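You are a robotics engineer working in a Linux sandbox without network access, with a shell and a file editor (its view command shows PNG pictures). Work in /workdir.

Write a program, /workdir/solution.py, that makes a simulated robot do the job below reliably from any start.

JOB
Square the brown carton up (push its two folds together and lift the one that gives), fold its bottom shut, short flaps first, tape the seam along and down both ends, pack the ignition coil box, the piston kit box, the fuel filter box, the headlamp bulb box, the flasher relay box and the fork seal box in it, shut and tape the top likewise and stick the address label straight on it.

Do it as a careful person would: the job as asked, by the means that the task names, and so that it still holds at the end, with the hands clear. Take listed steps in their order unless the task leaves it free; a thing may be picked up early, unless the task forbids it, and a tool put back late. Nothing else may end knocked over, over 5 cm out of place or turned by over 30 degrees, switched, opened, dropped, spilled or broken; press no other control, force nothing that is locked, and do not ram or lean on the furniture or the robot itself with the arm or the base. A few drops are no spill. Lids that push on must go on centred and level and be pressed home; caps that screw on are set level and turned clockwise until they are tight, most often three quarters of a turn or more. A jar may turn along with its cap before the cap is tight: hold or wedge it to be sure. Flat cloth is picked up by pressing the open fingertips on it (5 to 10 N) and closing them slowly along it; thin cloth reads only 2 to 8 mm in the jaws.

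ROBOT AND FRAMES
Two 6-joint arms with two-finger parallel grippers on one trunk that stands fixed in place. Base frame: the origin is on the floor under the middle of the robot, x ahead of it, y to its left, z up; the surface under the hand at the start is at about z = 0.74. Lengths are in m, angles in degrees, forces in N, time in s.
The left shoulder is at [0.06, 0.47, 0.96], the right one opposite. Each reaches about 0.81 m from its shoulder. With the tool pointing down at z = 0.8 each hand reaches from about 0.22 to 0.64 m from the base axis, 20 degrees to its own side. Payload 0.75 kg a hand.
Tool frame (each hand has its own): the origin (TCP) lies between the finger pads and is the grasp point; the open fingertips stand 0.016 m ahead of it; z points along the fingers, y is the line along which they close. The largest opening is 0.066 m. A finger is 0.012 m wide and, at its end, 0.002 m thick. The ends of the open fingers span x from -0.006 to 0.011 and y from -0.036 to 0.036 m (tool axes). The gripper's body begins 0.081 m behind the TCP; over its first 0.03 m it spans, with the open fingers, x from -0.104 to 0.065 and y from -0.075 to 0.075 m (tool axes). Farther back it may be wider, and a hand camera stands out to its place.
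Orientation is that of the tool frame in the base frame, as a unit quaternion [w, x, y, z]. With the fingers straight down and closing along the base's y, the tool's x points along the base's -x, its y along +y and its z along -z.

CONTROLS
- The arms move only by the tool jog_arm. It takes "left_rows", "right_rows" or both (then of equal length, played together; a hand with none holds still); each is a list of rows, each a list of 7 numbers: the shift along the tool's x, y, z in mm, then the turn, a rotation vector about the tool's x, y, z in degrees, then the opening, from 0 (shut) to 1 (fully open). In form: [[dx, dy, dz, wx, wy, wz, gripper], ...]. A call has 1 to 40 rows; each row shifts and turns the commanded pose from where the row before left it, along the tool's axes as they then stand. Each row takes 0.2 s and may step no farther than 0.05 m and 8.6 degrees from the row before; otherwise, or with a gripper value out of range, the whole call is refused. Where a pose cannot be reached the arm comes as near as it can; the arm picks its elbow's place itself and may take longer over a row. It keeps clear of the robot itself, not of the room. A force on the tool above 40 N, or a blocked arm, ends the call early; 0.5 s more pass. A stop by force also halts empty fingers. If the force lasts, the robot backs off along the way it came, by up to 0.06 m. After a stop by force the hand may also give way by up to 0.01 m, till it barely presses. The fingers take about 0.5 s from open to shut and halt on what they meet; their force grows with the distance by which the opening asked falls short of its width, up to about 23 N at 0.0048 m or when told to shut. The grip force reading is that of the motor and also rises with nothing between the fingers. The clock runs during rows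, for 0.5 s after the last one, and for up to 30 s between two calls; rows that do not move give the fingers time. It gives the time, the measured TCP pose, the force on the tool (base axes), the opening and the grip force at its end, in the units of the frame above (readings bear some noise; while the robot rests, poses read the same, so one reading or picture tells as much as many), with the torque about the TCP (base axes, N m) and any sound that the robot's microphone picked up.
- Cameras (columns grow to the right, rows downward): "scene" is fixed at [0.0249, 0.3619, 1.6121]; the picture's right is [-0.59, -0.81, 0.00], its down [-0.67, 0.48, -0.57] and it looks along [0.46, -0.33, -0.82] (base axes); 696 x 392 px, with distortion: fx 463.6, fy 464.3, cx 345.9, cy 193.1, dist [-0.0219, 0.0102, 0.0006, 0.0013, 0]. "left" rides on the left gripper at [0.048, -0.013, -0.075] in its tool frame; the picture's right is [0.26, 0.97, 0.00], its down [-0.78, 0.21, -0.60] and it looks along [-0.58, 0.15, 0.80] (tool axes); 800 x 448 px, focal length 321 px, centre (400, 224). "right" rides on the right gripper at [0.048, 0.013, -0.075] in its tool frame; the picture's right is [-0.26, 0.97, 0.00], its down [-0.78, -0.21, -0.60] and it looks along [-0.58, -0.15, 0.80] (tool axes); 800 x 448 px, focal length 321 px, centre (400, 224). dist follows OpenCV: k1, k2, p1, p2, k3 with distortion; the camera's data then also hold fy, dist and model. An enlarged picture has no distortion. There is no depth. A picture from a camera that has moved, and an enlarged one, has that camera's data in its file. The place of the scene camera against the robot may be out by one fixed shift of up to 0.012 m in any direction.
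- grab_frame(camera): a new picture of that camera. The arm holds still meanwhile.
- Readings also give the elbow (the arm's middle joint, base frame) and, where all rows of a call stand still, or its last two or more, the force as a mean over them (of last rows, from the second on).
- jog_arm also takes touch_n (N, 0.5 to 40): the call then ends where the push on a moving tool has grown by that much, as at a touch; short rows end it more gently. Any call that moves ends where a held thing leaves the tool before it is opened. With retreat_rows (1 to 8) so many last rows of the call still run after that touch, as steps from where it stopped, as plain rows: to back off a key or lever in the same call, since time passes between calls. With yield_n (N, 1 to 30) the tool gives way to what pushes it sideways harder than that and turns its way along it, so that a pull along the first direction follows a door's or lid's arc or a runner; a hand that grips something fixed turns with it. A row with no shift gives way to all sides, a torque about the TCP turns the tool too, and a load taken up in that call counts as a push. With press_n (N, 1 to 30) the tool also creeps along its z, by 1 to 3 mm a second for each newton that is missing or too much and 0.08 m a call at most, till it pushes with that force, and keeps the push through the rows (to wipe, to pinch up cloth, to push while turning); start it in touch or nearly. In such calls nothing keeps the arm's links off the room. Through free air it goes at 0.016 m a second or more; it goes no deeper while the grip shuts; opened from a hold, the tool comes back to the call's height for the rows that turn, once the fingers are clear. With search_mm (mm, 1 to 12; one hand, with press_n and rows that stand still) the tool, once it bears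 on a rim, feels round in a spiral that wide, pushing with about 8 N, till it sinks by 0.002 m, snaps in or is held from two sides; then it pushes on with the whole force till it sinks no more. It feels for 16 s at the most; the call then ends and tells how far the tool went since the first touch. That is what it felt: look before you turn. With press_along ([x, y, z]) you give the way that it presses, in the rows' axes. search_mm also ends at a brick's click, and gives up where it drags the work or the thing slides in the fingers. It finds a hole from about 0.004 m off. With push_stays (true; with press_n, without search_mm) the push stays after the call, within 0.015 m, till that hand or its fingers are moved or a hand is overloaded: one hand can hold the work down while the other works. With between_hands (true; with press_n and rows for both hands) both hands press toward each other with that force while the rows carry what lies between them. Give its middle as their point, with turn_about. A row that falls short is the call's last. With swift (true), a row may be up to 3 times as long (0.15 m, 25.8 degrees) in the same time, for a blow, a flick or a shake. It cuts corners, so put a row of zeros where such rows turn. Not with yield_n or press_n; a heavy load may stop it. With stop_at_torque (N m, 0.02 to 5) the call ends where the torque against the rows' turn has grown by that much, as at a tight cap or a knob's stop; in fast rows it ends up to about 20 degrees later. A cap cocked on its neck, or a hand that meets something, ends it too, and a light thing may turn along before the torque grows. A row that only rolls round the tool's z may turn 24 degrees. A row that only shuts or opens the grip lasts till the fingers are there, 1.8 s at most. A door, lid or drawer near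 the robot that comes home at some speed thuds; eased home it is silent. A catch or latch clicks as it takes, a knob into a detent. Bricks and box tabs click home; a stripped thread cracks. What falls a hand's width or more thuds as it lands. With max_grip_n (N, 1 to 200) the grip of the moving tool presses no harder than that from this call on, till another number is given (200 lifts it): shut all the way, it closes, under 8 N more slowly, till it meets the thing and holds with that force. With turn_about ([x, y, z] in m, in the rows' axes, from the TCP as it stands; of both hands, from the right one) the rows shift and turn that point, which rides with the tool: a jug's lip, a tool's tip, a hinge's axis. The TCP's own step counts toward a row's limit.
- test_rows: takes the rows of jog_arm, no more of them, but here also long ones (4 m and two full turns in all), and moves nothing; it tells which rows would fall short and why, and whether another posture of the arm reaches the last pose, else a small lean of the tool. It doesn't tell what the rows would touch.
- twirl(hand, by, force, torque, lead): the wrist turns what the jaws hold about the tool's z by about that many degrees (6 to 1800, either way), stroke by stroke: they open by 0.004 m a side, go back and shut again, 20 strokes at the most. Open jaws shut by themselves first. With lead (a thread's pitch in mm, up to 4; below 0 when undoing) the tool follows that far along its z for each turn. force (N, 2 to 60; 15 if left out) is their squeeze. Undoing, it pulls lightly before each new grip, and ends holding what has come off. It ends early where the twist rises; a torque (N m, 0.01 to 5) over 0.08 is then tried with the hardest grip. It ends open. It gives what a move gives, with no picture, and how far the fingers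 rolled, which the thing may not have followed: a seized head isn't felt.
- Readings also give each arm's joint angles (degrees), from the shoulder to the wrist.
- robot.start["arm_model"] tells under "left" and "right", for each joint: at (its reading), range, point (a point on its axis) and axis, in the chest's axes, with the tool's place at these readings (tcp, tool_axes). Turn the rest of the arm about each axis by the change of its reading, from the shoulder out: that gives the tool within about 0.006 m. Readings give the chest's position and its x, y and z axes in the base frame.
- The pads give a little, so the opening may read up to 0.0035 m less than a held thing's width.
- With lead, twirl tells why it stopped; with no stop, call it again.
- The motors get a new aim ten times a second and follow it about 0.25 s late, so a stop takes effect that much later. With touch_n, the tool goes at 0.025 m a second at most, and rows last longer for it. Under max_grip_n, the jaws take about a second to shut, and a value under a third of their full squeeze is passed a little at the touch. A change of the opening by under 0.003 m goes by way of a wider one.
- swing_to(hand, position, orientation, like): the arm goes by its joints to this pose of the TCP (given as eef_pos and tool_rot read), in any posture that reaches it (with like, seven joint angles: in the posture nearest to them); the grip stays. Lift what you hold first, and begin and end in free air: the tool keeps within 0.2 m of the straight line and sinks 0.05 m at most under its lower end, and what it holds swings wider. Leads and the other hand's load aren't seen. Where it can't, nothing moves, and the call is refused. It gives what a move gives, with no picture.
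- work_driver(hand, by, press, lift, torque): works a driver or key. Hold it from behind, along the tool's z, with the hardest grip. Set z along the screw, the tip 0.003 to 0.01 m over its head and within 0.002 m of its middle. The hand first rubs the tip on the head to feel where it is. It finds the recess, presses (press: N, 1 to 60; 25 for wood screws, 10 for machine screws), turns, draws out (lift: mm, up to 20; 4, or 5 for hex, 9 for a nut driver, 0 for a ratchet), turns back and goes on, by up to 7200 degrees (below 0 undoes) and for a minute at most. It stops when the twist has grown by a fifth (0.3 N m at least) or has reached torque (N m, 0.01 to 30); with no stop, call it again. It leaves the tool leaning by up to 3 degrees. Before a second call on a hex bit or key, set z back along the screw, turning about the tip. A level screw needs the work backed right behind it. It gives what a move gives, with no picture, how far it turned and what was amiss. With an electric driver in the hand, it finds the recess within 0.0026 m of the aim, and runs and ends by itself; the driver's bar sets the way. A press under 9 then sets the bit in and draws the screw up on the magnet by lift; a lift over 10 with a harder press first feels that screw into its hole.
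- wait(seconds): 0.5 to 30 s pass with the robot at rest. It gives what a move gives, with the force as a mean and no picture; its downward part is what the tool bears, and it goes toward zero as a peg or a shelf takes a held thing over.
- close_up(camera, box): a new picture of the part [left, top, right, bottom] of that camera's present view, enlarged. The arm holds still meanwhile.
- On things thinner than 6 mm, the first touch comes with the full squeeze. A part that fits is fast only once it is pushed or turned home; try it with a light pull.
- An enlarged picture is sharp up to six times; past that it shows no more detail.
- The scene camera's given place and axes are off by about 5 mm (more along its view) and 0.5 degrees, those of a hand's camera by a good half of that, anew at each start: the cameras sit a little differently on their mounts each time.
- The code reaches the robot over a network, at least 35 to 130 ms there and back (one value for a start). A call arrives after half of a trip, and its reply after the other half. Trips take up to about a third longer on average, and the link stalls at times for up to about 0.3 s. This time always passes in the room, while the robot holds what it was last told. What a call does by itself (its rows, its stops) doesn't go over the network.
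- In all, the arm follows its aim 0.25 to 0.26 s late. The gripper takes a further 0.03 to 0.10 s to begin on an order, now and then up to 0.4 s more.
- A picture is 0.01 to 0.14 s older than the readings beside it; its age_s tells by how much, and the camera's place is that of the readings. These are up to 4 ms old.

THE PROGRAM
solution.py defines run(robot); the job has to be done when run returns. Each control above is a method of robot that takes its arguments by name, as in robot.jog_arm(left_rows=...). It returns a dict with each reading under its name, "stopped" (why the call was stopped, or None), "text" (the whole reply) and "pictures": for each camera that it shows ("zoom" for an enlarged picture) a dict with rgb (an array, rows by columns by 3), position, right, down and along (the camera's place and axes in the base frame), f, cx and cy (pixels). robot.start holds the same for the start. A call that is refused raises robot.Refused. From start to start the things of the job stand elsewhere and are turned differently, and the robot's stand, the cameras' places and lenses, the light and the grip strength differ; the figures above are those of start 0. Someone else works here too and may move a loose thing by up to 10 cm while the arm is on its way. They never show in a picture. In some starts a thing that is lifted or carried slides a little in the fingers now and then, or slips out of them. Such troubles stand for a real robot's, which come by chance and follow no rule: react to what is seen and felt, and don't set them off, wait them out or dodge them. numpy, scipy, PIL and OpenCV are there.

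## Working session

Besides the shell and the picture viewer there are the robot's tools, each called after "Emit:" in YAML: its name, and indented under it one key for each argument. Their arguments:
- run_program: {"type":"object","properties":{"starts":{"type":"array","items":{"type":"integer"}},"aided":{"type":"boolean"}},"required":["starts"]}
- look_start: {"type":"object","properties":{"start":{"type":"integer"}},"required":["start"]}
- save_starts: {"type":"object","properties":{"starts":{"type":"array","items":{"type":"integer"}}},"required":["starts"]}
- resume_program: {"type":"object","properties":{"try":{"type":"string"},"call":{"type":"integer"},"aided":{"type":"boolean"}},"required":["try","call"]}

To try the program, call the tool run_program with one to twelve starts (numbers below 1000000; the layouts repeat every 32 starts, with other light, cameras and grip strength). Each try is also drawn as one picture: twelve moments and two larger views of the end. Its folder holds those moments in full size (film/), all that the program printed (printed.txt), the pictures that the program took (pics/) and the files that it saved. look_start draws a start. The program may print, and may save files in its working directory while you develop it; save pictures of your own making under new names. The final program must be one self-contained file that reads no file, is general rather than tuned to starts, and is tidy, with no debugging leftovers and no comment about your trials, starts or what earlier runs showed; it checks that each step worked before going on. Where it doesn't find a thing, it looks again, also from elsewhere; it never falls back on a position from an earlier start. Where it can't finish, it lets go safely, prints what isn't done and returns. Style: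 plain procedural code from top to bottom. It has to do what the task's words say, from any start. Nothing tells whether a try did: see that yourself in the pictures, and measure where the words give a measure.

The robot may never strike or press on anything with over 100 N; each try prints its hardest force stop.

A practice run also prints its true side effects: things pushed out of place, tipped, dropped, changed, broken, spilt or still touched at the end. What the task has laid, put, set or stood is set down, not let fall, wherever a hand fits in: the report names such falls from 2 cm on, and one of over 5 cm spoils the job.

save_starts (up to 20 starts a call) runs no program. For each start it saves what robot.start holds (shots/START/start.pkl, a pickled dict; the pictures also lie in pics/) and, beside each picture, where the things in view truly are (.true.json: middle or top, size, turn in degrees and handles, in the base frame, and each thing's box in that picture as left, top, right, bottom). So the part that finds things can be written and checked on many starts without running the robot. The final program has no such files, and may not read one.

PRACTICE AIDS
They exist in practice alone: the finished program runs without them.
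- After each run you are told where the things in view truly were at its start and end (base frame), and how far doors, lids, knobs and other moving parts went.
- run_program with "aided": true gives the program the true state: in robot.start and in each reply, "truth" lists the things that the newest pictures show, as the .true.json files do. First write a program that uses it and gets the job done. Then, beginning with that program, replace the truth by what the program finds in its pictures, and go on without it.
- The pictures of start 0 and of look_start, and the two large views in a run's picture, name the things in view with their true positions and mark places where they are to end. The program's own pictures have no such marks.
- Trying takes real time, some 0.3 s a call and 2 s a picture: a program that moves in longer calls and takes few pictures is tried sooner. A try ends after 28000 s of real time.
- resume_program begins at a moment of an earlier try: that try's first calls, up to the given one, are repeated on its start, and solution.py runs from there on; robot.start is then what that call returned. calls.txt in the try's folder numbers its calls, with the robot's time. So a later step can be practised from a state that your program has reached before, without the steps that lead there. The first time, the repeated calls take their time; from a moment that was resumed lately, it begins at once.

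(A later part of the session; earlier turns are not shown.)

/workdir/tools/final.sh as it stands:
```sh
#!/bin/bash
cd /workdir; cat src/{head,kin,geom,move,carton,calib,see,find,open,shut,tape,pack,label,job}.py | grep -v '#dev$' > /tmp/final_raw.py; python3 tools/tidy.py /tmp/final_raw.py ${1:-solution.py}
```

Emit:
run_program:
  starts: [31,63,26,47,44,17,16,2]
  aided: true

```text
start 31: the program ran to its end; ended at 1412 s after 732 calls; force stops 0; side effects: none; picture: runs/093_start31/film.png
truly, at the start (base frame, m): brown carton middle [0.434, -0.045, 0.742], turned -88.0 degrees; ignition coil box middle [0.492, 0.26, 0.764], turned -85.0 degrees; brown carton inside top [0.389, -0.047, 0.818], turned -88.0 degrees; piston kit box middle [0.305, 0.263, 0.765], turned -83.0 degrees; fuel filter box middle [0.397, 0.265, 0.762], turned -90.0 degrees; headlamp bulb box middle [0.403, 0.155, 0.763], turned -84.0 degrees; flasher relay box middle [0.498, 0.15, 0.763], turned -91.0 degrees; fork seal box middle [0.31, 0.157, 0.756], turned -89.0 degrees; address label middle [0.488, -0.571, 0.815], turned -101.0 degrees; order tray middle [0.4, 0.21, 0.746], turned -87.0 degrees; brown carton back bottom flap middle [0.35, -0.198, 0.751], turned to 0.0 degrees (shut 90.0, open 0.0); brown carton front bottom flap middle [0.345, -0.049, 0.742], turned to 0.0 degrees (shut 90.0, open 0.0); brown carton back wall middle [0.439, -0.195, 0.751], turned to 178.0 degrees (shut 90.0, open 0.0); brown carton left bottom flap middle [0.347, -0.013, 0.748], turned to 0.0 degrees (shut 90.0, open 0.0); brown carton left wall middle [0.432, -0.01, 0.748], turned to 2.0 degrees (shut 90.0, open 0.0); new pad pin middle [0.487, 0.408, 0.766],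 turned 35.0 degrees
truly, at the end (base frame, m): brown carton middle [0.433, 0.01, 0.792], turned -35.0 degrees; address label middle [0.368, -0.075, 0.845], turned -125.0 degrees; red tape gun middle [0.382, -0.381, 0.769], turned 6.0 degrees; rusty pad pin middle [0.533, 0.554, 0.921], turned -105.0 degrees; new pad pin middle [0.487, 0.411, 0.766], turned 1.0 degrees; order tray middle [0.402, 0.207, 0.746], turned -89.0 degrees; brown carton back top flap middle [0.372, -0.088, 0.843], turned to 89.9 degrees (shut 90.0, open 0.0); brown carton back wall middle [0.35, -0.12, 0.792], turned to 92.2 degrees (shut 90.0, open 0.0); worn brake pad middle [0.533, 0.553, 0.907], turned -105.0 degrees; worn brake pad middle [0.537, 0.567, 0.907], turned 75.0 degrees; brown carton right top flap middle [0.451, -0.098, 0.839], turned to 89.9 degrees (shut 90.0, open 0.0); new brake pad middle [0.55, 0.388, 0.783], turned -90.0 degrees; pad holder middle [0.525, 0.413, 0.753], turned -90.0 degrees; new brake pad middle [0.55, 0.438, 0.783], turned -90.0 degrees; brown carton right wall middle [0.483, -0.119, 0.792], turned to 87.8 degrees (shut 90.0, open 0.0); brown carton left top flap middle [0.331, -0.012, 0.839], turned to 89.9 degrees (shut 90.0, open 0.0)
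truly, parts that move: brown carton back bottom flap turns from 90 (shut) to 0 (open) degrees: 0 at the start, -1.7 to 90.3 on the way, 90 at the end; brown carton front bottom flap turns from 90 (shut) to 0 (open) degrees: 0 at the start, -3.8 to 90.4 on the way, 90 at the end; brown carton back wall turns from 90 (shut) to 0 (open) degrees: 178 at the start, 45 to 178 on the way, 92.2 at the end; brown carton left bottom flap turns from 90 (shut) to 0 (open) degrees: 0 at the start, 0 to 130.6 on the way, 89.7 at the end; brown carton left wall turns from 90 (shut) to 0 (open) degrees: 2 at the start, 2 to 135 on the way, 87.8 at the end; brown carton left top flap turns from 90 (shut) to 0 (open) degrees: 0 at the start, 0 to 125.9 on the way, 89.9 at the end; brown carton back top flap turns from 90 (shut) to 0 (open) degrees: 0 at the start, -1.5 to 90.3 on the way, 89.9 at the end; brown carton front top flap turns from 90 (shut) to 0 (open) degrees: 0 at the start, -1.5 to 90.3 on the way, 90.3 at the end
The carton is packed, taped and labelled.

start 63: the program ran to its end; ended at 1408 s after 730 calls; force stops 0; side effects: none; picture: runs/093_start63/film.png
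truly, at the start (base frame, m): brown carton middle [0.434, -0.045, 0.742], turned -88.0 degrees; ignition coil box middle [0.492, 0.26, 0.764], turned -85.0 degrees; brown carton inside top [0.389, -0.047, 0.818], turned -88.0 degrees; piston kit box middle [0.305, 0.263, 0.765], turned -83.0 degrees; fuel filter box middle [0.397, 0.265, 0.762], turned -90.0 degrees; headlamp bulb box middle [0.403, 0.155, 0.763], turned -84.0 degrees; flasher relay box middle [0.498, 0.15, 0.763], turned -91.0 degrees; fork seal box middle [0.31, 0.157, 0.756], turned -89.0 degrees; address label middle [0.488, -0.571, 0.815], turned -101.0 degrees; brown carton front bottom flap middle [0.345, -0.049, 0.742], turned to 0.0 degrees (shut 90.0, open 0.0); brown carton back bottom flap middle [0.35, -0.198, 0.751], turned to 0.0 degrees (shut 90.0, open 0.0); brown carton left bottom flap middle [0.347, -0.013, 0.748], turned to 0.0 degrees (shut 90.0, open 0.0); brown carton back wall middle [0.439, -0.195, 0.751], turned to 178.0 degrees (shut 90.0, open 0.0); brown carton left wall middle [0.432, -0.01, 0.748], turned to 2.0 degrees (shut 90.0, open 0.0); order tray middle [0.4, 0.21, 0.746], turned -87.0 degrees; new pad pin middle [0.487, 0.408, 0.766], turned 35.0 degrees
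truly, at the end (base frame, m): brown carton middle [0.431, 0.013, 0.792], turned -35.0 degrees; address label middle [0.366, -0.071, 0.845], turned -126.0 degrees; red tape gun middle [0.385, -0.385, 0.769], turned 6.0 degrees; rusty pad pin middle [0.533, 0.554, 0.921], turned -105.0 degrees; new pad pin middle [0.487, 0.411, 0.766], turned 1.0 degrees; order tray middle [0.403, 0.207, 0.746], turned -89.0 degrees; brown carton back top flap middle [0.369, -0.085, 0.843], turned to 89.9 degrees (shut 90.0, open 0.0); brown carton back wall middle [0.347, -0.116, 0.792], turned to 92.4 degrees (shut 90.0, open 0.0); worn brake pad middle [0.533, 0.553, 0.907], turned -105.0 degrees; worn brake pad middle [0.537, 0.567, 0.907], turned 75.0 degrees; brown carton right top flap middle [0.448, -0.095, 0.839], turned to 89.9 degrees (shut 90.0, open 0.0); new brake pad middle [0.55, 0.388, 0.783], turned -89.0 degrees; pad holder middle [0.525, 0.413, 0.753], turned -89.0 degrees; new brake pad middle [0.549, 0.438, 0.783], turned -89.0 degrees; brown carton right wall middle [0.48, -0.116, 0.792], turned to 87.6 degrees (shut 90.0, open 0.0); brown carton left top flap middle [0.33, -0.008, 0.839], turned to 89.9 degrees (shut 90.0, open 0.0)
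truly, parts that move: brown carton front bottom flap turns from 90 (shut) to 0 (open) degrees: 0 at the start, -3.3 to 90.4 on the way, 90 at the end; brown carton back bottom flap turns from 90 (shut) to 0 (open) degrees: 0 at the start, -2 to 90.3 on the way, 90 at the end; brown carton left bottom flap turns from 90 (shut) to 0 (open) degrees: 0 at the start, 0 to 130.8 on the way, 89.7 at the end; brown carton back wall turns from 90 (shut) to 0 (open) degrees: 178 at the start, 45 to 178 on the way, 92.4 at the end; brown carton left wall turns from 90 (shut) to 0 (open) degrees: 2 at the start, 2 to 135 on the way, 87.6 at the end; brown carton back top flap turns from 90 (shut) to 0 (open) degrees: 0 at the start, -1.4 to 90.3 on the way, 89.9 at the end; brown carton left top flap turns from 90 (shut) to 0 (open) degrees: 0 at the start, 0 to 128.9 on the way, 89.9 at the end; brown carton front top flap turns from 90 (shut) to 0 (open) degrees: 0 at the start, -1.5 to 90.3 on the way, 90.3 at the end
The carton is packed, taped and labelled.

start 26: the program ran to its end; ended at 1484 s after 784 calls; force stops 0; side effects: fuel filter box was let fall 3 cm into its place; picture: runs/093_start26/film.png
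truly, at the start (base frame, m): brown carton middle [0.36, -0.015, 0.742], turned -94.0 degrees; ignition coil box middle [0.482, 0.293, 0.764], turned -92.0 degrees; brown carton inside top [0.315, -0.011, 0.818], turned -94.0 degrees; piston kit box middle [0.297, 0.32, 0.765], turned -90.0 degrees; fuel filter box middle [0.388, 0.31, 0.762], turned -97.0 degrees; headlamp bulb box middle [0.38, 0.2, 0.763], turned -91.0 degrees; flasher relay box middle [0.474, 0.183, 0.763], turned -98.0 degrees; fork seal box middle [0.289, 0.214, 0.756], turned -96.0 degrees; address label middle [0.496, -0.523, 0.815], turned -99.0 degrees; order tray middle [0.384, 0.255, 0.746], turned -94.0 degrees; brown carton front bottom flap middle [0.271, -0.008, 0.742], turned to 0.0 degrees (shut 90.0, open 0.0); brown carton left bottom flap middle [0.278, 0.027, 0.748], turned to 0.0 degrees (shut 90.0, open 0.0); brown carton left wall middle [0.363, 0.02, 0.748], turned to 2.0 degrees (shut 90.0, open 0.0); brown carton back bottom flap middle [0.26, -0.158, 0.751], turned to 0.0 degrees (shut 90.0, open 0.0); brown carton back wall middle [0.349, -0.164, 0.751], turned to 178.0 degrees (shut 90.0, open 0.0); new pad pin middle [0.487, 0.458, 0.766], turned 35.0 degrees
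truly, at the end (base frame, m): brown carton middle [0.432, 0.018, 0.792], turned -35.0 degrees; address label middle [0.367, -0.064, 0.845], turned -125.0 degrees; red tape gun middle [0.386, -0.347, 0.769], turned -1.0 degrees; order tray middle [0.386, 0.255, 0.746], turned -93.0 degrees; brown carton back wall middle [0.348, -0.11, 0.792], turned to 92.3 degrees (shut 90.0, open 0.0); brown carton back top flap middle [0.37, -0.079, 0.843], turned to 90.0 degrees (shut 90.0, open 0.0); new pad pin middle [0.487, 0.458, 0.766], turned 35.0 degrees; label feeder middle [0.521, -0.527, 0.777], turned -99.0 degrees; pad holder middle [0.525, 0.46, 0.753], turned -90.0 degrees; brown carton right wall middle [0.481, -0.111, 0.792], turned to 87.7 degrees (shut 90.0, open 0.0); new brake pad middle [0.55, 0.485, 0.783], turned -90.0 degrees; brown carton left top flap middle [0.331, -0.002, 0.839], turned to 89.9 degrees (shut 90.0, open 0.0); brown carton back bottom flap middle [0.37, -0.079, 0.742], turned to 90.0 degrees (shut 90.0, open 0.0); brown carton front top flap middle [0.41, -0.013, 0.843], turned to 90.3 degrees (shut 90.0, open 0.0); brown carton left wall middle [0.299, 0.019, 0.792], turned to 87.7 degrees (shut 90.0, open 0.0)
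truly, parts that move: brown carton front bottom flap turns from 90 (shut) to 0 (open) degrees: 0 at the start, -1.1 to 90.5 on the way, 90 at the end; brown carton left bottom flap turns from 90 (shut) to 0 (open) degrees: 0 at the start, 0 to 134.3 on the way, 89.7 at the end; brown carton left wall turns from 90 (shut) to 0 (open) degrees: 2 at the start, 2 to 135 on the way, 87.7 at the end; brown carton back bottom flap turns from 90 (shut) to 0 (open) degrees: 0 at the start, -1.7 to 90.3 on the way, 90 at the end; brown carton back wall turns from 90 (shut) to 0 (open) degrees: 178 at the start, 45 to 178 on the way, 92.3 at the end; brown carton left top flap turns from 90 (shut) to 0 (open) degrees: 0 at the start, 0 to 125.9 on the way, 89.9 at the end; brown carton back top flap turns from 90 (shut) to 0 (open) degrees: 0 at the start, -1.3 to 90.3 on the way, 90 at the end; brown carton front top flap turns from 90 (shut) to 0 (open) degrees: 0 at the start, -2 to 90.4 on the way, 90.3 at the end
The carton is packed, taped and labelled.

start 47: the program ran to its end; ended at 1309 s after 663 calls; force stops 0; side effects: fuel filter box was let fall 3 cm into its place; picture: runs/093_start47/film.png
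truly, at the start (base frame, m): brown carton middle [0.434, 0.054, 0.742], turned -91.0 degrees; ignition coil box middle [0.55, 0.36, 0.764], turned -85.0 degrees; brown carton inside top [0.39, 0.054, 0.818], turned -91.0 degrees; piston kit box middle [0.362, 0.362, 0.765], turned -83.0 degrees; fuel filter box middle [0.454, 0.365, 0.762], turned -90.0 degrees; headlamp bulb box middle [0.461, 0.255, 0.763], turned -84.0 degrees; flasher relay box middle [0.556, 0.25, 0.763], turned -91.0 degrees; fork seal box middle [0.368, 0.256, 0.756], turned -89.0 degrees; address label middle [0.502, -0.474, 0.815], turned -102.0 degrees; brown carton back bottom flap middle [0.344, -0.095, 0.751], turned to 0.0 degrees (shut 90.0, open 0.0); brown carton front bottom flap middle [0.345, 0.055, 0.742], turned to 0.0 degrees (shut 90.0, open 0.0); brown carton right bottom flap middle [0.348, -0.13, 0.744], turned to -0.0 degrees (shut 90.0, open 0.0); brown carton left bottom flap middle [0.35, 0.09, 0.748], turned to 0.0 degrees (shut 90.0, open 0.0); brown carton back wall middle [0.433, -0.096, 0.751], turned to 178.0 degrees (shut 90.0, open 0.0); brown carton left wall middle [0.435, 0.089, 0.748], turned to 2.0 degrees (shut 90.0, open 0.0); order tray middle [0.458, 0.31, 0.746], turned -87.0 degrees
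truly, at the end (base frame, m): brown carton middle [0.433, 0.015, 0.792], turned -35.0 degrees; address label middle [0.369, -0.074, 0.845], turned -126.0 degrees; red tape gun middle [0.461, -0.305, 0.769], turned 1.0 degrees; order tray middle [0.458, 0.31, 0.746], turned -87.0 degrees; brown carton back top flap middle [0.373, -0.083, 0.843], turned to 90.0 degrees (shut 90.0, open 0.0); brown carton back wall middle [0.351, -0.114, 0.792], turned to 92.6 degrees (shut 90.0, open 0.0); label feeder middle [0.528, -0.479, 0.777], turned -102.0 degrees; new pad pin middle [0.537, 0.508, 0.766], turned 35.0 degrees; brown carton right wall middle [0.484, -0.113, 0.792], turned to 87.4 degrees (shut 90.0, open 0.0); brown carton left top flap middle [0.332, -0.006, 0.839], turned to 89.9 degrees (shut 90.0, open 0.0); brown carton front top flap middle [0.411, -0.016, 0.843], turned to 90.3 degrees (shut 90.0, open 0.0); brown carton left wall middle [0.3, 0.014, 0.792], turned to 87.4 degrees (shut 90.0, open 0.0); new brake pad middle [0.6, 0.485, 0.783], turned -90.0 degrees; pad holder middle [0.575, 0.51, 0.753], turned -90.0 degrees; new brake pad middle [0.6, 0.535, 0.783], turned -90.0 degrees
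truly, parts that move: brown carton back bottom flap turns from 90 (shut) to 0 (open) degrees: 0 at the start, -1.7 to 90.3 on the way, 90 at the end; brown carton front bottom flap turns from 90 (shut) to 0 (open) degrees: 0 at the start, -0.3 to 90.5 on the way, 90 at the end; brown carton right bottom flap turns from 90 (shut) to 0 (open) degrees: -0 at the start, -0.1 to 131.9 on the way, 89.7 at the end; brown carton left bottom flap turns from 90 (shut) to 0 (open) degrees: 0 at the start, 0 to 133.7 on the way, 89.7 at the end; brown carton back wall turns from 90 (shut) to 0 (open) degrees: 178 at the start, 45.2 to 178 on the way, 92.6 at the end; brown carton left wall turns from 90 (shut) to 0 (open) degrees: 2 at the start, 2 to 90.5 on the way, 87.4 at the end; brown carton left top flap turns from 90 (shut) to 0 (open) degrees: 0 at the start, -1.5 to 128.5 on the way, 89.9 at the end; brown carton front top flap turns from 90 (shut) to 0 (open) degrees: 0 at the start, -1.8 to 90.4 on the way, 90.3 at the end
The carton is packed, taped and labelled.

start 44: the program ran to its end; ended at 440 s after 224 calls; force stops 0; side effects: none; picture: runs/093_start44/film.png
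truly, at the start (base frame, m): brown carton middle [0.463, -0.002, 0.742], turned -100.0 degrees; ignition coil box middle [0.57, 0.303, 0.764], turned -88.0 degrees; brown carton inside top [0.419, 0.006, 0.818], turned -100.0 degrees; piston kit box middle [0.383, 0.316, 0.765], turned -86.0 degrees; fuel filter box middle [0.475, 0.313, 0.762], turned -93.0 degrees; headlamp bulb box middle [0.475, 0.203, 0.763], turned -87.0 degrees; flasher relay box middle [0.57, 0.193, 0.763], turned -94.0 degrees; fork seal box middle [0.383, 0.21, 0.756], turned -92.0 degrees; address label middle [0.484, -0.515, 0.815], turned -90.0 degrees; brown carton back bottom flap middle [0.349, -0.134, 0.751], turned to 0.0 degrees (shut 90.0, open 0.0); brown carton front bottom flap middle [0.376, 0.013, 0.742], turned to 0.0 degrees (shut 90.0, open 0.0); brown carton back wall middle [0.437, -0.15, 0.751], turned to 178.0 degrees (shut 90.0, open 0.0); brown carton left bottom flap middle [0.386, 0.047, 0.748], turned to 0.0 degrees (shut 90.0, open 0.0); brown carton left wall middle [0.469, 0.032, 0.748], turned to 2.0 degrees (shut 90.0, open 0.0); brown carton back top flap middle [0.524, -0.165, 0.751], turned to 0.0 degrees (shut 90.0, open 0.0); brown carton front top flap middle [0.55, -0.018, 0.742], turned to 0.0 degrees (shut 90.0, open 0.0)
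truly, at the end (base frame, m): brown carton middle [0.343, -0.111, 0.866], turned -163.0 degrees; ignition coil box middle [0.57, 0.311, 0.764], turned -88.0 degrees; brown carton inside top [0.365, -0.184, 0.911], turned -163.0 degrees; piston kit box middle [0.383, 0.324, 0.765], turned -86.0 degrees; fuel filter box middle [0.475, 0.321, 0.762], turned -93.0 degrees; headlamp bulb box middle [0.476, 0.213, 0.763], turned -87.0 degrees; flasher relay box middle [0.57, 0.203, 0.763], turned -93.0 degrees; fork seal box middle [0.383, 0.218, 0.756], turned -92.0 degrees; address label middle [0.484, -0.515, 0.815], turned -90.0 degrees; brown carton right bottom flap middle [0.235, -0.22, 0.95], turned to -16.2 degrees (shut 90.0, open 0.0); brown carton back bottom flap middle [0.356, -0.241, 0.948], turned to 37.2 degrees (shut 90.0, open 0.0); brown carton back wall middle [0.363, -0.263, 0.866], turned to 99.5 degrees (shut 90.0, open 0.0); brown carton right wall middle [0.246, -0.219, 0.866], turned to 80.5 degrees (shut 90.0, open 0.0); brown carton front bottom flap middle [0.351, -0.137, 0.944], turned to 45.4 degrees (shut 90.0, open 0.0); brown carton back top flap middle [0.362, -0.262, 0.778], turned to 2.0 degrees (shut 90.0, open 0.0); brown carton right top flap middle [0.245, -0.219, 0.782], turned to -1.4 degrees (shut 90.0, open 0.0)
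truly, parts that move: brown carton back bottom flap turns from 90 (shut) to 0 (open) degrees: 0 at the start, -4.2 to 70.9 on the way, 37.2 at the end; brown carton front bottom flap turns from 90 (shut) to 0 (open) degrees: 0 at the start, -1.8 to 79.9 on the way, 45.4 at the end; brown carton back wall turns from 90 (shut) to 0 (open) degrees: 178 at the start, 48.1 to 178 on the way, 99.5 at the end; brown carton left bottom flap turns from 90 (shut) to 0 (open) degrees: 0 at the start, -46.5 to 9.8 on the way, -23.8 at the end; brown carton left wall turns from 90 (shut) to 0 (open) degrees: 2 at the start, 2 to 86 on the way, 80.5 at the end; brown carton back top flap turns from 90 (shut) to 0 (open) degrees: 0 at the start, -0.5 to 2 on the way, 2 at the end; brown carton front top flap turns from 90 (shut) to 0 (open) degrees: 0 at the start, -1.1 to 0.6 on the way, -0.9 at the end; brown carton left top flap turns from 90 (shut) to 0 (open) degrees: 0 at the start, 0 to 0.8 on the way, 0.8 at the end
Stopped: the left hand cannot reach [ 0.289 -0.167  0.955].
Not done: fold its bottom shut, tape its bottom, turn it over, pack the piston kit box, pack the fuel filter box, pack the flasher relay box, pack the headlamp bulb box, pack the ignition coil box, pack the fork seal box, shut its top, tape its top, stick the label on straight, see that the tray is in its place.

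start 17: the program ran to its end; ended at 783 s after 371 calls; force stops 0; side effects: none; picture: runs/093_start17/film.png
truly, at the start (base frame, m): brown carton middle [0.46, 0.05, 0.742], turned -90.0 degrees; ignition coil box middle [0.329, 0.421, 0.764], turned 1.0 degrees; brown carton inside top [0.415, 0.05, 0.818], turned -90.0 degrees; piston kit box middle [0.312, 0.234, 0.765], turned 3.0 degrees; fuel filter box middle [0.317, 0.326, 0.762], turned -4.0 degrees; headlamp bulb box middle [0.427, 0.324, 0.763], turned 2.0 degrees; flasher relay box middle [0.439, 0.419, 0.763], turned -5.0 degrees; fork seal box middle [0.418, 0.232, 0.756], turned -3.0 degrees; address label middle [0.411, -0.466, 0.815], turned -88.0 degrees; order tray middle [0.372, 0.325, 0.746], turned -1.0 degrees; brown carton back bottom flap middle [0.371, -0.1, 0.751], turned to 0.0 degrees (shut 90.0, open 0.0); brown carton front bottom flap middle [0.371, 0.05, 0.742], turned to 0.0 degrees (shut 90.0, open 0.0); new pad pin middle [0.537, 0.508, 0.766], turned 35.0 degrees; brown carton left bottom flap middle [0.375, 0.085, 0.748], turned to 0.0 degrees (shut 90.0, open 0.0); brown carton back wall middle [0.46, -0.1, 0.751], turned to 178.0 degrees (shut 90.0, open 0.0); new brake pad middle [0.6, 0.485, 0.783], turned -90.0 degrees
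truly, at the end (base frame, m): brown carton middle [0.428, 0.086, 0.792], turned -47.0 degrees; ignition coil box middle [0.325, 0.427, 0.764], turned 2.0 degrees; piston kit box middle [0.449, 0.017, 0.768], turned 44.0 degrees; fuel filter box middle [0.386, -0.031, 0.766], turned -136.0 degrees; headlamp bulb box middle [0.425, 0.332, 0.763], turned 3.0 degrees; flasher relay box middle [0.431, 0.427, 0.763], turned -5.0 degrees; fork seal box middle [0.419, 0.24, 0.756], turned -2.0 degrees; address label middle [0.411, -0.466, 0.815], turned -88.0 degrees; brown carton left top flap middle [0.296, 0.113, 0.878], turned to 0.0 degrees (shut 90.0, open 0.0); order tray middle [0.37, 0.332, 0.746], turned 0.0 degrees; label feeder middle [0.437, -0.465, 0.777], turned -88.0 degrees; brown carton left wall middle [0.296, 0.113, 0.793], turned to 88.4 degrees (shut 90.0, open 0.0); red tape gun middle [0.459, -0.28, 0.769], turned -7.0 degrees; brown carton front top flap middle [0.428, 0.086, 0.881], turned to -1.3 degrees (shut 90.0, open 0.0); brown carton back top flap middle [0.318, -0.023, 0.882], turned to -1.4 degrees (shut 90.0, open 0.0); brown carton right top flap middle [0.45, -0.05, 0.878], turned to -0.0 degrees (shut 90.0, open 0.0)
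truly, parts that move: brown carton back bottom flap turns from 90 (shut) to 0 (open) degrees: 0 at the start, -1.7 to 90.3 on the way, 89.9 at the end; brown carton front bottom flap turns from 90 (shut) to 0 (open) degrees: 0 at the start, -0.4 to 90.3 on the way, 90.2 at the end; brown carton left bottom flap turns from 90 (shut) to 0 (open) degrees: 0 at the start, 0 to 133.7 on the way, 89.9 at the end; brown carton back wall turns from 90 (shut) to 0 (open) degrees: 178 at the start, 45.1 to 178 on the way, 91.6 at the end; brown carton left wall turns from 90 (shut) to 0 (open) degrees: 2 at the start, 2 to 90.7 on the way, 88.4 at the end; brown carton left top flap turns from 90 (shut) to 0 (open) degrees: 0 at the start, 0 to 0 on the way, 0 at the end; brown carton back top flap turns from 90 (shut) to 0 (open) degrees: 0 at the start, -1.5 to 0.3 on the way, -1.4 at the end; brown carton front top flap turns from 90 (shut) to 0 (open) degrees: 0 at the start, -1.3 to 1.5 on the way, -1.3 at the end
Stopped: the left hand cannot reach [0.431 0.425 0.805].
Not done: pack the flasher relay box, pack the headlamp bulb box, pack the ignition coil box, pack the fork seal box, shut its top, tape its top, stick the label on straight, see that the tray is in its place.

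start 16: the program ran to its end; ended at 1432 s after 725 calls; force stops 0; side effects: none; picture: runs/093_start16/film.png
truly, at the start (base frame, m): brown carton middle [0.396, -0.008, 0.742], turned 2.0 degrees; ignition coil box middle [0.569, 0.333, 0.764], turned -90.0 degrees; brown carton inside top [0.397, -0.052, 0.818], turned 2.0 degrees; piston kit box middle [0.383, 0.352, 0.765], turned -88.0 degrees; fuel filter box middle [0.475, 0.346, 0.762], turned -95.0 degrees; headlamp bulb box middle [0.471, 0.236, 0.763], turned -89.0 degrees; flasher relay box middle [0.566, 0.223, 0.763], turned -96.0 degrees; fork seal box middle [0.379, 0.246, 0.756], turned -94.0 degrees; address label middle [0.51, -0.483, 0.815], turned -69.0 degrees; brown carton left bottom flap middle [0.364, -0.094, 0.748], turned to 0.0 degrees (shut 90.0, open 0.0); brown carton left wall middle [0.36, -0.009, 0.748], turned to 2.0 degrees (shut 90.0, open 0.0); brown carton front bottom flap middle [0.399, -0.096, 0.742], turned to 0.0 degrees (shut 90.0, open 0.0); brown carton left top flap middle [0.357, 0.076, 0.748], turned to 0.0 degrees (shut 90.0, open 0.0); brown carton front top flap middle [0.392, 0.081, 0.742], turned to 0.0 degrees (shut 90.0, open 0.0); brown carton back wall middle [0.545, -0.002, 0.751], turned to 178.0 degrees (shut 90.0, open 0.0); brown carton back bottom flap middle [0.549, -0.091, 0.751], turned to 0.0 degrees (shut 90.0, open 0.0)
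truly, at the end (base frame, m): brown carton middle [0.435, 0.01, 0.792], turned -34.0 degrees; address label middle [0.373, -0.073, 0.845], turned -124.0 degrees; red tape gun middle [0.45, -0.322, 0.769], turned 3.0 degrees; brown carton back top flap middle [0.373, -0.087, 0.843], turned to 90.1 degrees (shut 90.0, open 0.0); brown carton back wall middle [0.351, -0.119, 0.792], turned to 91.4 degrees (shut 90.0, open 0.0); order tray middle [0.473, 0.291, 0.746], turned -92.0 degrees; brown carton right top flap middle [0.454, -0.097, 0.839], turned to 89.9 degrees (shut 90.0, open 0.0); label feeder middle [0.534, -0.473, 0.777], turned -69.0 degrees; new pad pin middle [0.537, 0.508, 0.766], turned 35.0 degrees; brown carton right wall middle [0.485, -0.118, 0.792], turned to 88.6 degrees (shut 90.0, open 0.0); brown carton left top flap middle [0.333, -0.012, 0.839], turned to 89.9 degrees (shut 90.0, open 0.0); brown carton front top flap middle [0.414, -0.022, 0.843], turned to 90.3 degrees (shut 90.0, open 0.0); brown carton left wall middle [0.301, 0.009, 0.792], turned to 88.6 degrees (shut 90.0, open 0.0); rusty pad pin middle [0.583, 0.654, 0.921], turned -105.0 degrees; new brake pad middle [0.6, 0.485, 0.783], turned -90.0 degrees; pad holder middle [0.575, 0.51, 0.753], turned -90.0 degrees
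truly, parts that move: brown carton left bottom flap turns from 90 (shut) to 0 (open) degrees: 0 at the start, 0 to 133.7 on the way, 89.7 at the end; brown carton left wall turns from 90 (shut) to 0 (open) degrees: 2 at the start, 2 to 135 on the way, 88.6 at the end; brown carton front bottom flap turns from 90 (shut) to 0 (open) degrees: 0 at the start, -0.3 to 90.6 on the way, 90 at the end; brown carton left top flap turns from 90 (shut) to 0 (open) degrees: 0 at the start, 0 to 126.2 on the way, 89.9 at the end; brown carton front top flap turns from 90 (shut) to 0 (open) degrees: 0 at the start, -2.1 to 90.3 on the way, 90.3 at the end; brown carton back wall turns from 90 (shut) to 0 (open) degrees: 178 at the start, 45 to 178 on the way, 91.4 at the end; brown carton back bottom flap turns from 90 (shut) to 0 (open) degrees: 0 at the start, -1.7 to 90.3 on the way, 90 at the end; brown carton back top flap turns from 90 (shut) to 0 (open) degrees: 0 at the start, -1.8 to 90.3 on the way, 90.1 at the end
The carton is packed, taped and labelled.

start 2: the program ran to its end; ended at 1417 s after 723 calls; force stops 0; side effects: none; picture: runs/093_start2/film.png
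truly, at the start (base frame, m): brown carton middle [0.52, 0.006, 0.742], turned 173.0 degrees; ignition coil box middle [0.588, 0.327, 0.764], turned -92.0 degrees; brown carton inside top [0.526, 0.051, 0.818], turned 173.0 degrees; piston kit box middle [0.402, 0.352, 0.765], turned -90.0 degrees; fuel filter box middle [0.494, 0.343, 0.762], turned -97.0 degrees; headlamp bulb box middle [0.487, 0.233, 0.763], turned -91.0 degrees; flasher relay box middle [0.581, 0.217, 0.763], turned -98.0 degrees; fork seal box middle [0.396, 0.246, 0.756], turned -96.0 degrees; address label middle [0.52, -0.469, 0.815], turned -101.0 degrees; order tray middle [0.491, 0.288, 0.746], turned -94.0 degrees; new pad pin middle [0.537, 0.508, 0.766], turned 35.0 degrees; brown carton back top flap middle [0.36, -0.063, 0.751], turned to 0.0 degrees (shut 90.0, open 0.0); new brake pad middle [0.6, 0.485, 0.783], turned -90.0 degrees; brown carton right wall middle [0.336, 0.03, 0.744], turned to 2.0 degrees (shut 90.0, open 0.0); brown carton back wall middle [0.371, 0.026, 0.751], turned to 178.0 degrees (shut 90.0, open 0.0); pad holder middle [0.575, 0.51, 0.753], turned -90.0 degrees
truly, at the end (base frame, m): brown carton middle [0.435, 0.016, 0.792], turned -35.0 degrees; address label middle [0.365, -0.067, 0.845], turned -127.0 degrees; brown carton back wall middle [0.352, -0.113, 0.792], turned to 92.1 degrees (shut 90.0, open 0.0); brown carton back top flap middle [0.373, -0.082, 0.843], turned to 90.0 degrees (shut 90.0, open 0.0); order tray middle [0.488, 0.3, 0.746], turned -94.0 degrees; red tape gun middle [0.495, -0.27, 0.769], turned -3.0 degrees; brown carton right top flap middle [0.453, -0.092, 0.839], turned to 89.9 degrees (shut 90.0, open 0.0);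 label feeder middle [0.545, -0.474, 0.777], turned -101.0 degrees; new pad pin middle [0.537, 0.508, 0.766], turned 35.0 degrees; brown carton right wall middle [0.485, -0.112, 0.792], turned to 87.9 degrees (shut 90.0, open 0.0); brown carton left top flap middle [0.333, -0.006, 0.839], turned to 89.9 degrees (shut 90.0, open 0.0); brown carton back bottom flap middle [0.373, -0.082, 0.742], turned to 90.0 degrees (shut 90.0, open 0.0); brown carton front top flap middle [0.413, -0.015, 0.843], turned to 90.3 degrees (shut 90.0, open 0.0); brown carton left wall middle [0.301, 0.015, 0.792], turned to 87.9 degrees (shut 90.0, open 0.0); rusty pad pin middle [0.583, 0.654, 0.921], turned -105.0 degrees; new brake pad middle [0.6, 0.485, 0.783], turned -90.0 degrees
truly, parts that move: brown carton back top flap turns from 90 (shut) to 0 (open) degrees: 0 at the start, -1.6 to 90.3 on the way, 90 at the end; brown carton right wall turns from 90 (shut) to 0 (open) degrees: 2 at the start, 2 to 135 on the way, 87.9 at the end; brown carton back wall turns from 90 (shut) to 0 (open) degrees: 178 at the start, 45 to 178 on the way, 92.1 at the end; brown carton back bottom flap turns from 90 (shut) to 0 (open) degrees: 0 at the start, -2 to 90.3 on the way, 90 at the end; brown carton right bottom flap turns from 90 (shut) to 0 (open) degrees: -0 at the start, -0.1 to 127.2 on the way, 89.7 at the end; brown carton front bottom flap turns from 90 (shut) to 0 (open) degrees: 0 at the start, -0.4 to 90.4 on the way, 90 at the end; brown carton left bottom flap turns from 90 (shut) to 0 (open) degrees: 0 at the start, 0 to 130.3 on the way, 89.7 at the end; brown carton front top flap turns from 90 (shut) to 0 (open) degrees: 0 at the start, -2.1 to 90.4 on the way, 90.3 at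 the end
The carton is packed, taped and labelled.
```

```bash
cd /workdir; tools/final.sh | tail -3; cut -c1-210 runs/093_start44/log.txt | tail -n +2 | head -70
```

```text
unused: [] twice: set()
1843 lines; too long: 0
151 stock fla (1,-5,0.0) tra (5,-5,0.0) tap (-5,-5,0.0) lab (-2,-5,0.0) pis (6,-4,-2.0) fue (6,-4,-1.0) fla (4,-5,-2.0) hea (4,-4,-1.0) ign (6,-6,-2.0) for (5,-4,-2.0)
151 CHECKPOINT find_the_things call 77
182 locate flat carton 1.05 0.99 (-0,-10,-1.0)
182 room 0.203 0.127 [  0.486  -0.075 -91.   ]
193 slid l e[2 3 -1] F[3 -3 -8] w0 r e[-1 0 1] F[4 2 -11] w0 ([0.487, 0.011, 0.742], -91.0, 0) rw2
198 LEAN left 1 [ 0.433 -0.063  0.972]
206 locate flat carton 1.08 0.97 (1,-10,-0.5)
206 room 0.129 0.127 [  0.486  -0.074 -91.   ]
221 felt down left -1.4
225 READS right [-11.9, -10.9, 26.1] stretch 0.344
226 felt down right 0.1
234 pinned [  21.4 -132.7    5.5] [  23.3 -119.9    5. ] [  24.6 -118.3    3.3] l e[2 -5 8] F[0 1 -4] w0 ([0.491, 0.01, 0.742], -91.0, 0) rw2
243 lifted l e[0 -6 13] F[1 0 -8] w0 r e[0 -3 -3] F[0 1 0] w66 ([0.493, 0.015, 0.742], -91.0, 0) rw11
258 sheared l e[6 -2 13] F[1 -2 -8] w0 r e[3 0 2] F[-1 -1 0] w66 ([0.496, 0.03, 0.743], -90.0, 0) rw131 bb-1
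275 tube 0.91 [  0.5     0.022 -90.96    3.64 ] off (4,-7,-1.0) shear 5
286 pinch l e[0 0 7] F[1 -1 -3] w66 r e[2 0 0] F[-1 -1 -1] w3 ([0.496, 0.03, 0.742], -90.0, 0) rb1 rw85
294 down l e[1 0 8] F[2 -1 -4] w66 r e[-1 1 2] F[-1 -2 -1] w3 ([0.434, 0.017, 0.866], 148.0, 90) rb1 rw84
306 carton 0.91 [  0.392  -0.05  145.5     4.57   -0.72   -3.      2.22   -3.   ] off (4,-6,-2.5) shear 5 rb1
306 CHECKPOINT square_the_carton_up call 154
327 holding l e[0 0 0] F[0 -1 -2] w0 r e[-1 -2 -3] F[-2 -2 5] w3 ([0.429, 0.014, 0.866], 150.0, 90) rb1 rw84
328 fold 0 l e[0 2 -1] F[1 0 0] w0 r e[-1 -2 -3] F[-4 -1 5] w3 ([0.429, 0.014, 0.867], 150.0, 90) rb7 rw84
330 fold 25 l e[-7 -2 1] F[4 -2 -3] w0 r e[2 -6 -3] F[-5 0 5] w3 ([0.434, 0.006, 0.867], 152.0, 90) rb14 rw81
331 fold 50 l e[-15 -6 9] F[7 -5 -9] w0 r e[13 -19 -3] F[-7 2 6] w3 ([0.447, -0.011, 0.866], 153.0, 90) rb14 rw78
331 READS left [-14.9, 14.6, 12.3] stretch 0.548
332 fold 75 l e[-29 -10 10] F[8 -6 -12] w0 r e[25 -33 -3] F[-8 4 6] w4 ([0.465, -0.035, 0.866], 155.0, 90) rb15 rw71 bb-2
333 fold 100 l e[-38 -13 5] F[7 -2 -7] w0 r e[33 -45 -3] F[-9 5 7] w5 ([0.479, -0.059, 0.867], 158.0, 91) rb12 rw62 bb-3
335 fold 125 l e[-44 -19 22] F[9 -7 -21] w0 r e[35 -48 -3] F[-9 7 7] w5 ([0.484, -0.07, 0.867], 160.0, 91) rb11 lb1 rw57 bb-4
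338 folded l e[-44 -19 22] F[8 -4 -19] w0 r e[35 -47 -3] F[-9 7 7] w5 ([0.484, -0.071, 0.867], 160.0, 91) rb10 lb1 rw57 bb-4
342 released l e[-4 0 1] F[1 -1 -2] w0 r e[1 -2 0] F[-1 -1 1] w46 ([0.46, -0.048, 0.867], 166.0, 90) rb2 lb1 fb-1 rw59 bb-1
350 carton 0.86 [  0.398  -0.102 163.89   16.57   70.     -3.     -9.78    3.78 ] off (-8,2,-1.1) shear 27 bb-1 rb2 fb-1 lb1
361 holding l e[-2 1 -1] F[0 1 0] w66 r e[2 -3 -3] F[-4 -2 3] w0 ([0.431, -0.036, 0.866], 170.0, 90) lb2 rb2 rw73 fb-1 rt-1
362 fold 0 l e[-1 0 0] F[1 1 2] w66 r e[-3 -1 -1] F[-5 -2 1] w0 ([0.416, -0.044, 0.869], 176.0, 90) lb9 rb2 rw72 fb-1 rt-1
363 fold 25 l e[5 2 0] F[0 2 1] w66 r e[-12 8 -2] F[-5 -4 3] w0 ([0.38, -0.069, 0.866], -160.0, 90) lb5 fb-1 rb2 rw52
364 fold 50 l e[6 2 0] F[0 2 1] w66 r e[-5 4 6] F[-2 0 -7] w0 ([0.38, -0.069, 0.866], -160.0, 90) lb5 fb-1 rb2 rw49 bb-1
365 fold 75 l e[4 1 0] F[-1 3 1] w66 r e[-3 -1 -6] F[-3 -2 1] w0 ([0.367, -0.066, 0.866], -155.0, 90) lb4 fb-1 rb2 rw48
366 fold 100 l e[2 0 0] F[0 0 0] w66 r e[3 -6 -3] F[-2 -1 -1] w0 ([0.363, -0.065, 0.867], -154.0, 90) lb2 fb-1 rb2 rw48
367 fold 125 l e[2 0 0] F[0 0 0] w66 r e[11 -8 17] F[2 2 -21] w0 ([0.367, -0.065, 0.869], -156.0, 91) lb1 fb-1 rw50 rb2
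371 folded l e[2 0 0] F[-1 1 0] w66 r e[11 -8 17] F[1 1 -20] w0 ([0.368, -0.065, 0.87], -156.0, 92) lb3 fb-1 rw50 rb2 ft-1
374 released l e[-1 0 -1] F[1 -2 -1] w66 r e[0 -3 -1] F[-1 0 0] w0 ([0.362, -0.067, 0.866], -156.0, 90) lb1 fb-1 rb2 rw61 rt-1
382 carton 0.89 [  0.356  -0.148 202.35   26.32    4.86   -2.94   70.     -1.5  ] off (-1,-5,-1.7) shear 28 bb-1 fb-1 rb2 lb1
382 LEAN left 14 [ 0.288 -0.173  0.936]
395 shorts down l e[0 2 -1] F[0 0 -1] w0 r e[-3 0 -4] F[-2 -3 1] w66 ([0.361, -0.07, 0.866], -157.0, 90) bb-2 fb-1 rb2 lb1 rw63
396 left 0 l e[1 1 2] F[-2 4 -8] w0 r e[-3 0 -4] F[-2 -3 2] w66 ([0.361, -0.07, 0.866], -157.0, 90) bb-2 fb-1 rb2 lb1 rw63
396 left 15 l e[1 1 2] F[-3 6 -10] w0 r e[-3 0 -4] F[-2 -3 2] w66 ([0.362, -0.071, 0.866], -157.0, 90) fb11 rb2 rw63 lb-2
398 left 30 l e[1 1 4] F[-2 5 -10] w0 r e[-2 -1 -5] F[-2 -3 1] w66 ([0.364, -0.075, 0.866], -157.0, 90) bb1 rb2 fb23 rw63 lb-7
399 left 45 l e[5 1 14] F[-3 4 -11] w0 r e[2 -6 -5] F[-3 -1 -1] w66 ([0.369, -0.083, 0.866], -154.0, 90) bb1 fb25 rb2 rw59 lb-10
400 left 62 l e[7 3 31] F[-1 1 -17] w0 r e[5 -9 -5] F[-3 0 -1] w66 ([0.374, -0.089, 0.866], -152.0, 90) bb1 fb28 rb1 rw56 lb-13
404 left 35 l e[0 3 1] F[2 -5 -5] w0 r e[0 -1 -4] F[-2 -3 1] w66 ([0.341, -0.084, 0.866], -152.0, 90) fb16 bb4 lb-3 rw68
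405 left 55 l e[1 3 6] F[2 -6 -8] w0 r e[0 -2 -4] F[-2 -2 0] w66 ([0.344, -0.089, 0.866], -152.0, 90) fb28 bb7 lb-8 rw68
406 left 75 l e[3 1 18] F[3 -9 -18] w0 r e[1 -3 -5] F[-3 -2 1] w66 ([0.345, -0.091, 0.866], -152.0, 90) fb41 bb8 lb-13 rw68
407 left 90 l e[4 -1 25] F[4 -10 -26] w0 r e[1 -3 -5] F[-2 -2 1] w66 ([0.345, -0.091, 0.866], -152.0, 90) fb54 bb8 lb-22 rw68
409 out l e[4 -1 21] F[3 -8 -22] w0 r e[-1 -2 -3] F[-2 -2 5] w26 ([0.344, -0.089, 0.866], -152.0, 90) fb60 lb-27 rw68
414 right 0 l e[5 -1 19] F[2 -6 -21] w0 r e[-4 1 5] F[1 2 -8] w0 ([0.343, -0.088, 0.866], -152.0, 90) fb62 lb-30 rw68
415 right 15 l e[5 -1 17] F[2 -5 -20] w0 r e[-5 3 4] F[1 1 -9] w0 ([0.343, -0.088, 0.866], -152.0, 90) fb64 bb15 rb-3 lb-31 rw69
416 right 30 l e[5 -1 17] F[2 -5 -20] w0 r e[-9 8 -1] F[1 -1 -8] w0 ([0.343, -0.087, 0.866], -152.0, 90) fb65 bb36 rb-11 lb-32 rw69
417 right 45 l e[4 -1 14] F[1 -4 -19] w0 r e[-7 5 0] F[0 0 -6] w0 ([0.342, -0.086, 0.866], -152.0, 90) fb70 bb48 rb-16 lb-37 rw69
418 right 62 l e[4 -1 14] F[1 -4 -18] w0 r e[-5 1 2] F[1 2 -6] w0 ([0.342, -0.086, 0.866], -152.0, 90) fb71 bb60 rb-25 lb-38 rw70
420 right 74 l e[4 -1 14] F[1 -4 -19] w0 r e[-3 0 4] F[0 0 -6] w0 ([0.342, -0.086, 0.866], -152.0, 90) fb71 bb68 lb-37 rb-33 rw70
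421 right 84 l e[5 -1 10] F[0 -2 -16] w0 r e[-2 1 12] F[0 0 -13] w0 ([0.341, -0.085, 0.866], -152.0, 90) fb76 bb70 rb-36 lb-46 rw70
421 LEAN left 14 [ 0.288 -0.173  0.956]
421 LEAN left 14 [ 0.288 -0.173  0.942]
421 UNREACHED [[-0.71, 0.03, -0.71], [0.21, 0.96, -0.16], [0.68, -0.26, -0.69]] None
421 TROUBLE the left hand cannot reach [ 0.289 -0.167  0.955] [('fold_shut', 1384), ('fold_long_flaps', 1374), ('move', 288), ('joint_path', 192)]
```

```bash
cd /workdir && cut -c1-230 runs/093_start17/log.txt | tail -22; for s in 26 47 31 63 16 2; do echo == $s; grep -A5 'ease fuel' runs/093_start$s/log.txt | cut -c1-200; grep 'fuel filter box \[' runs/093_start$s/log.txt | tail -1; done
```

```text
661 inside piston kit box 0.048 39516
661 CHECKPOINT pack_the_piston_kit_box call 316
672 carton 0.96 [  0.381   0.03  133.79   -2.25    3.36    4.92    1.92    4.14 ] off (7,2,-1.2) shear 2 ft1 bt-1
679 locate fuel filter box 2.29 False (7,-2,1.0)
686 check fuel filter box 0.0 1.88 [1. 1.] (5,-3,-1.0)
690 gripped fuel filter box 0.0346 0.036
692 check fuel filter box 0.05 0.64 [ 2. -0.] (4,-3,-1.0)
692 ease fuel filter box [125, 94, 62, 65, 67]
706 down l e[-2 -2 3] F[1 0 -2] w35 ([0.426, 0.085, 0.792], -46.0, 89) rb89 rw88 bb89 fb90 bt-1
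706 joints [-47.  51. -21. 142. -47. -62.] [-47.  51. -22. 142. -46. -62.]
711 out l e[0 0 0] F[0 0 0] w43 ([0.428, 0.086, 0.792], -47.0, 90) ft-1 bt-1 lb89
711     fuel filter box [-48.  38. -83.] -136.0 0
718 inside fuel filter box 0.046 39368
718 CHECKPOINT pack_the_fuel_filter_box call 342
730 carton 0.95 [  0.38    0.034 133.04   -3.54    5.22    5.22    2.22    1.92 ] off (6,2,0.0) shear 2 ft-1 bt-1
734 locate flasher relay box 2.32 False (9,-3,-2.0)
748 check flasher relay box 0.0 2.15 [2. 0.] (7,-3,0.0)
751 stopped left hand out of reach, approached as far as the arm can: row 9 (row 9: the arm can't take that pose from this posture; short by 0.004 m and 1.0 degre
757 gripped flasher relay box 0.0383 0.04
757 UNREACHED [[-0.88, 0.09, -0.47], [0.1, 0.99, 0.0], [0.47, -0.05, -0.88]] [  -7.   13.   46.  190.   -3. -191.]
757 TROUBLE the left hand cannot reach [0.431 0.425 0.805] [('pack', 1676), ('take_box', 1636), ('move', 288), ('joint_path', 192)]
773 stopped stopped in row 11 (left hand): the force on the tool changed by as much as was asked; the commanded pose now lies on the row's line, as far along as t
== 26
833 ease fuel filter box [118, 85, 53, 55, 56]
843 down l e[4 -5 26] F[2 -4 -12] w35 ([0.428, 0.07, 0.792], -47.0, 90) rw87 rb89 bb89 fb90
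843 joints [-47.  51. -26. -39.  51. 116.] [-47.  53. -26. -40.  51. 116.]
847 out l e[1 2 -2] F[-1 0 0] w43 ([0.428, 0.07, 0.792], -47.0, 90) lb89
847     fuel filter box [-66.  36. -79.] -138.0 0
852 inside fuel filter box 0.025 39307
847     fuel filter box [-66.  36. -79.] -138.0 0
== 47
680 ease fuel filter box [129, 97, 65, 67, 69]
690 down l e[6 -7 26] F[1 -3 -8] w35 ([0.432, 0.087, 0.792], -45.0, 90) rw87 rb89 bb89 fb90
690 joints [-48.  49. -22. -35.  48. 117.] [-48.  51. -22. -36.  48. 118.]
694 out l e[0 0 0] F[0 0 0] w43 ([0.436, 0.091, 0.792], -48.0, 90) ft-1 bt-1 lb89
694     fuel filter box [-64.  28. -79.] -138.0 0
698 inside fuel filter box 0.023 38870
694     fuel filter box [-64.  28. -79.] -138.0 0
== 31
758 ease fuel filter box [103, 70, 37, 38, 39]
768 down l e[-4 0 -1] F[1 -1 -1] w35 ([0.427, 0.04, 0.792], -51.0, 90) rb89 rw87 bb89 fb90 bt-1
768 joints [-49.  56. -34. 138. -54. -68.] [-49.  56. -34. 138. -54. -67.]
773 out l e[0 0 0] F[0 -1 -1] w43 ([0.427, 0.04, 0.792], -51.0, 90) bt-1 lb89
773     fuel filter box [-66.  36. -73.] -140.0 0
780 inside fuel filter box 0.049 39277
773     fuel filter box [-66.  36. -73.] -140.0 0
== 63
752 ease fuel filter box [102, 68, 35, 37, 37]
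762 down l e[-3 -1 -1] F[1 -1 -1] w35 ([0.425, 0.034, 0.792], -51.0, 90) rb89 rw87 bb89 fb90 bt-1 lb89
762 joints [-49.  57. -35. 138. -54. -69.] [-49.  56. -35. 138. -54. -68.]
766 out l e[0 -2 0] F[0 1 1] w43 ([0.425, 0.034, 0.792], -51.0, 90) ft-1 bt-1 lb89 rw87
766     fuel filter box [-63.  35. -74.] -138.0 0
774 inside fuel filter box 0.049 39675
766     fuel filter box [-63.  35. -74.] -138.0 0
== 16
790 ease fuel filter box [127, 95, 63, 66, 67]
800 down l e[0 -3 9] F[1 -1 -4] w35 ([0.436, 0.085, 0.792], -46.0, 90) rb89 rw88 bb89 fb90
800 joints [-48.  51. -22. -36.  47. 117.] [-48.  51. -22. -37.  47. 117.]
804 out l e[0 -2 0] F[0 0 0] w43 ([0.439, 0.088, 0.792], -48.0, 90) ft-1 bt-1 lb89
804     fuel filter box [-58.  30. -81.] -143.0 0
808 inside fuel filter box 0.028 39400
804     fuel filter box [-58.  30. -81.] -143.0 0
== 2
786 ease fuel filter box [124, 92, 60, 62, 63]
797 down l e[-1 -3 1] F[1 0 0] w35 ([0.43, 0.081, 0.792], -46.0, 89) rb89 rw87 bb89 fb90 bt-1
797 joints [-47.  52. -24. -38.  50. 118.] [-47.  52. -24. -39.  49. 119.]
801 out l e[0 -1 -1] F[0 1 1] w43 ([0.431, 0.082, 0.792], -48.0, 90) lt1 ft-1 bt-1 lb89
801     fuel filter box [-56.  31. -78.] -138.0 0
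806 inside fuel filter box 0.026 39614
801     fuel filter box [-56.  31. -78.] -138.0 0
```

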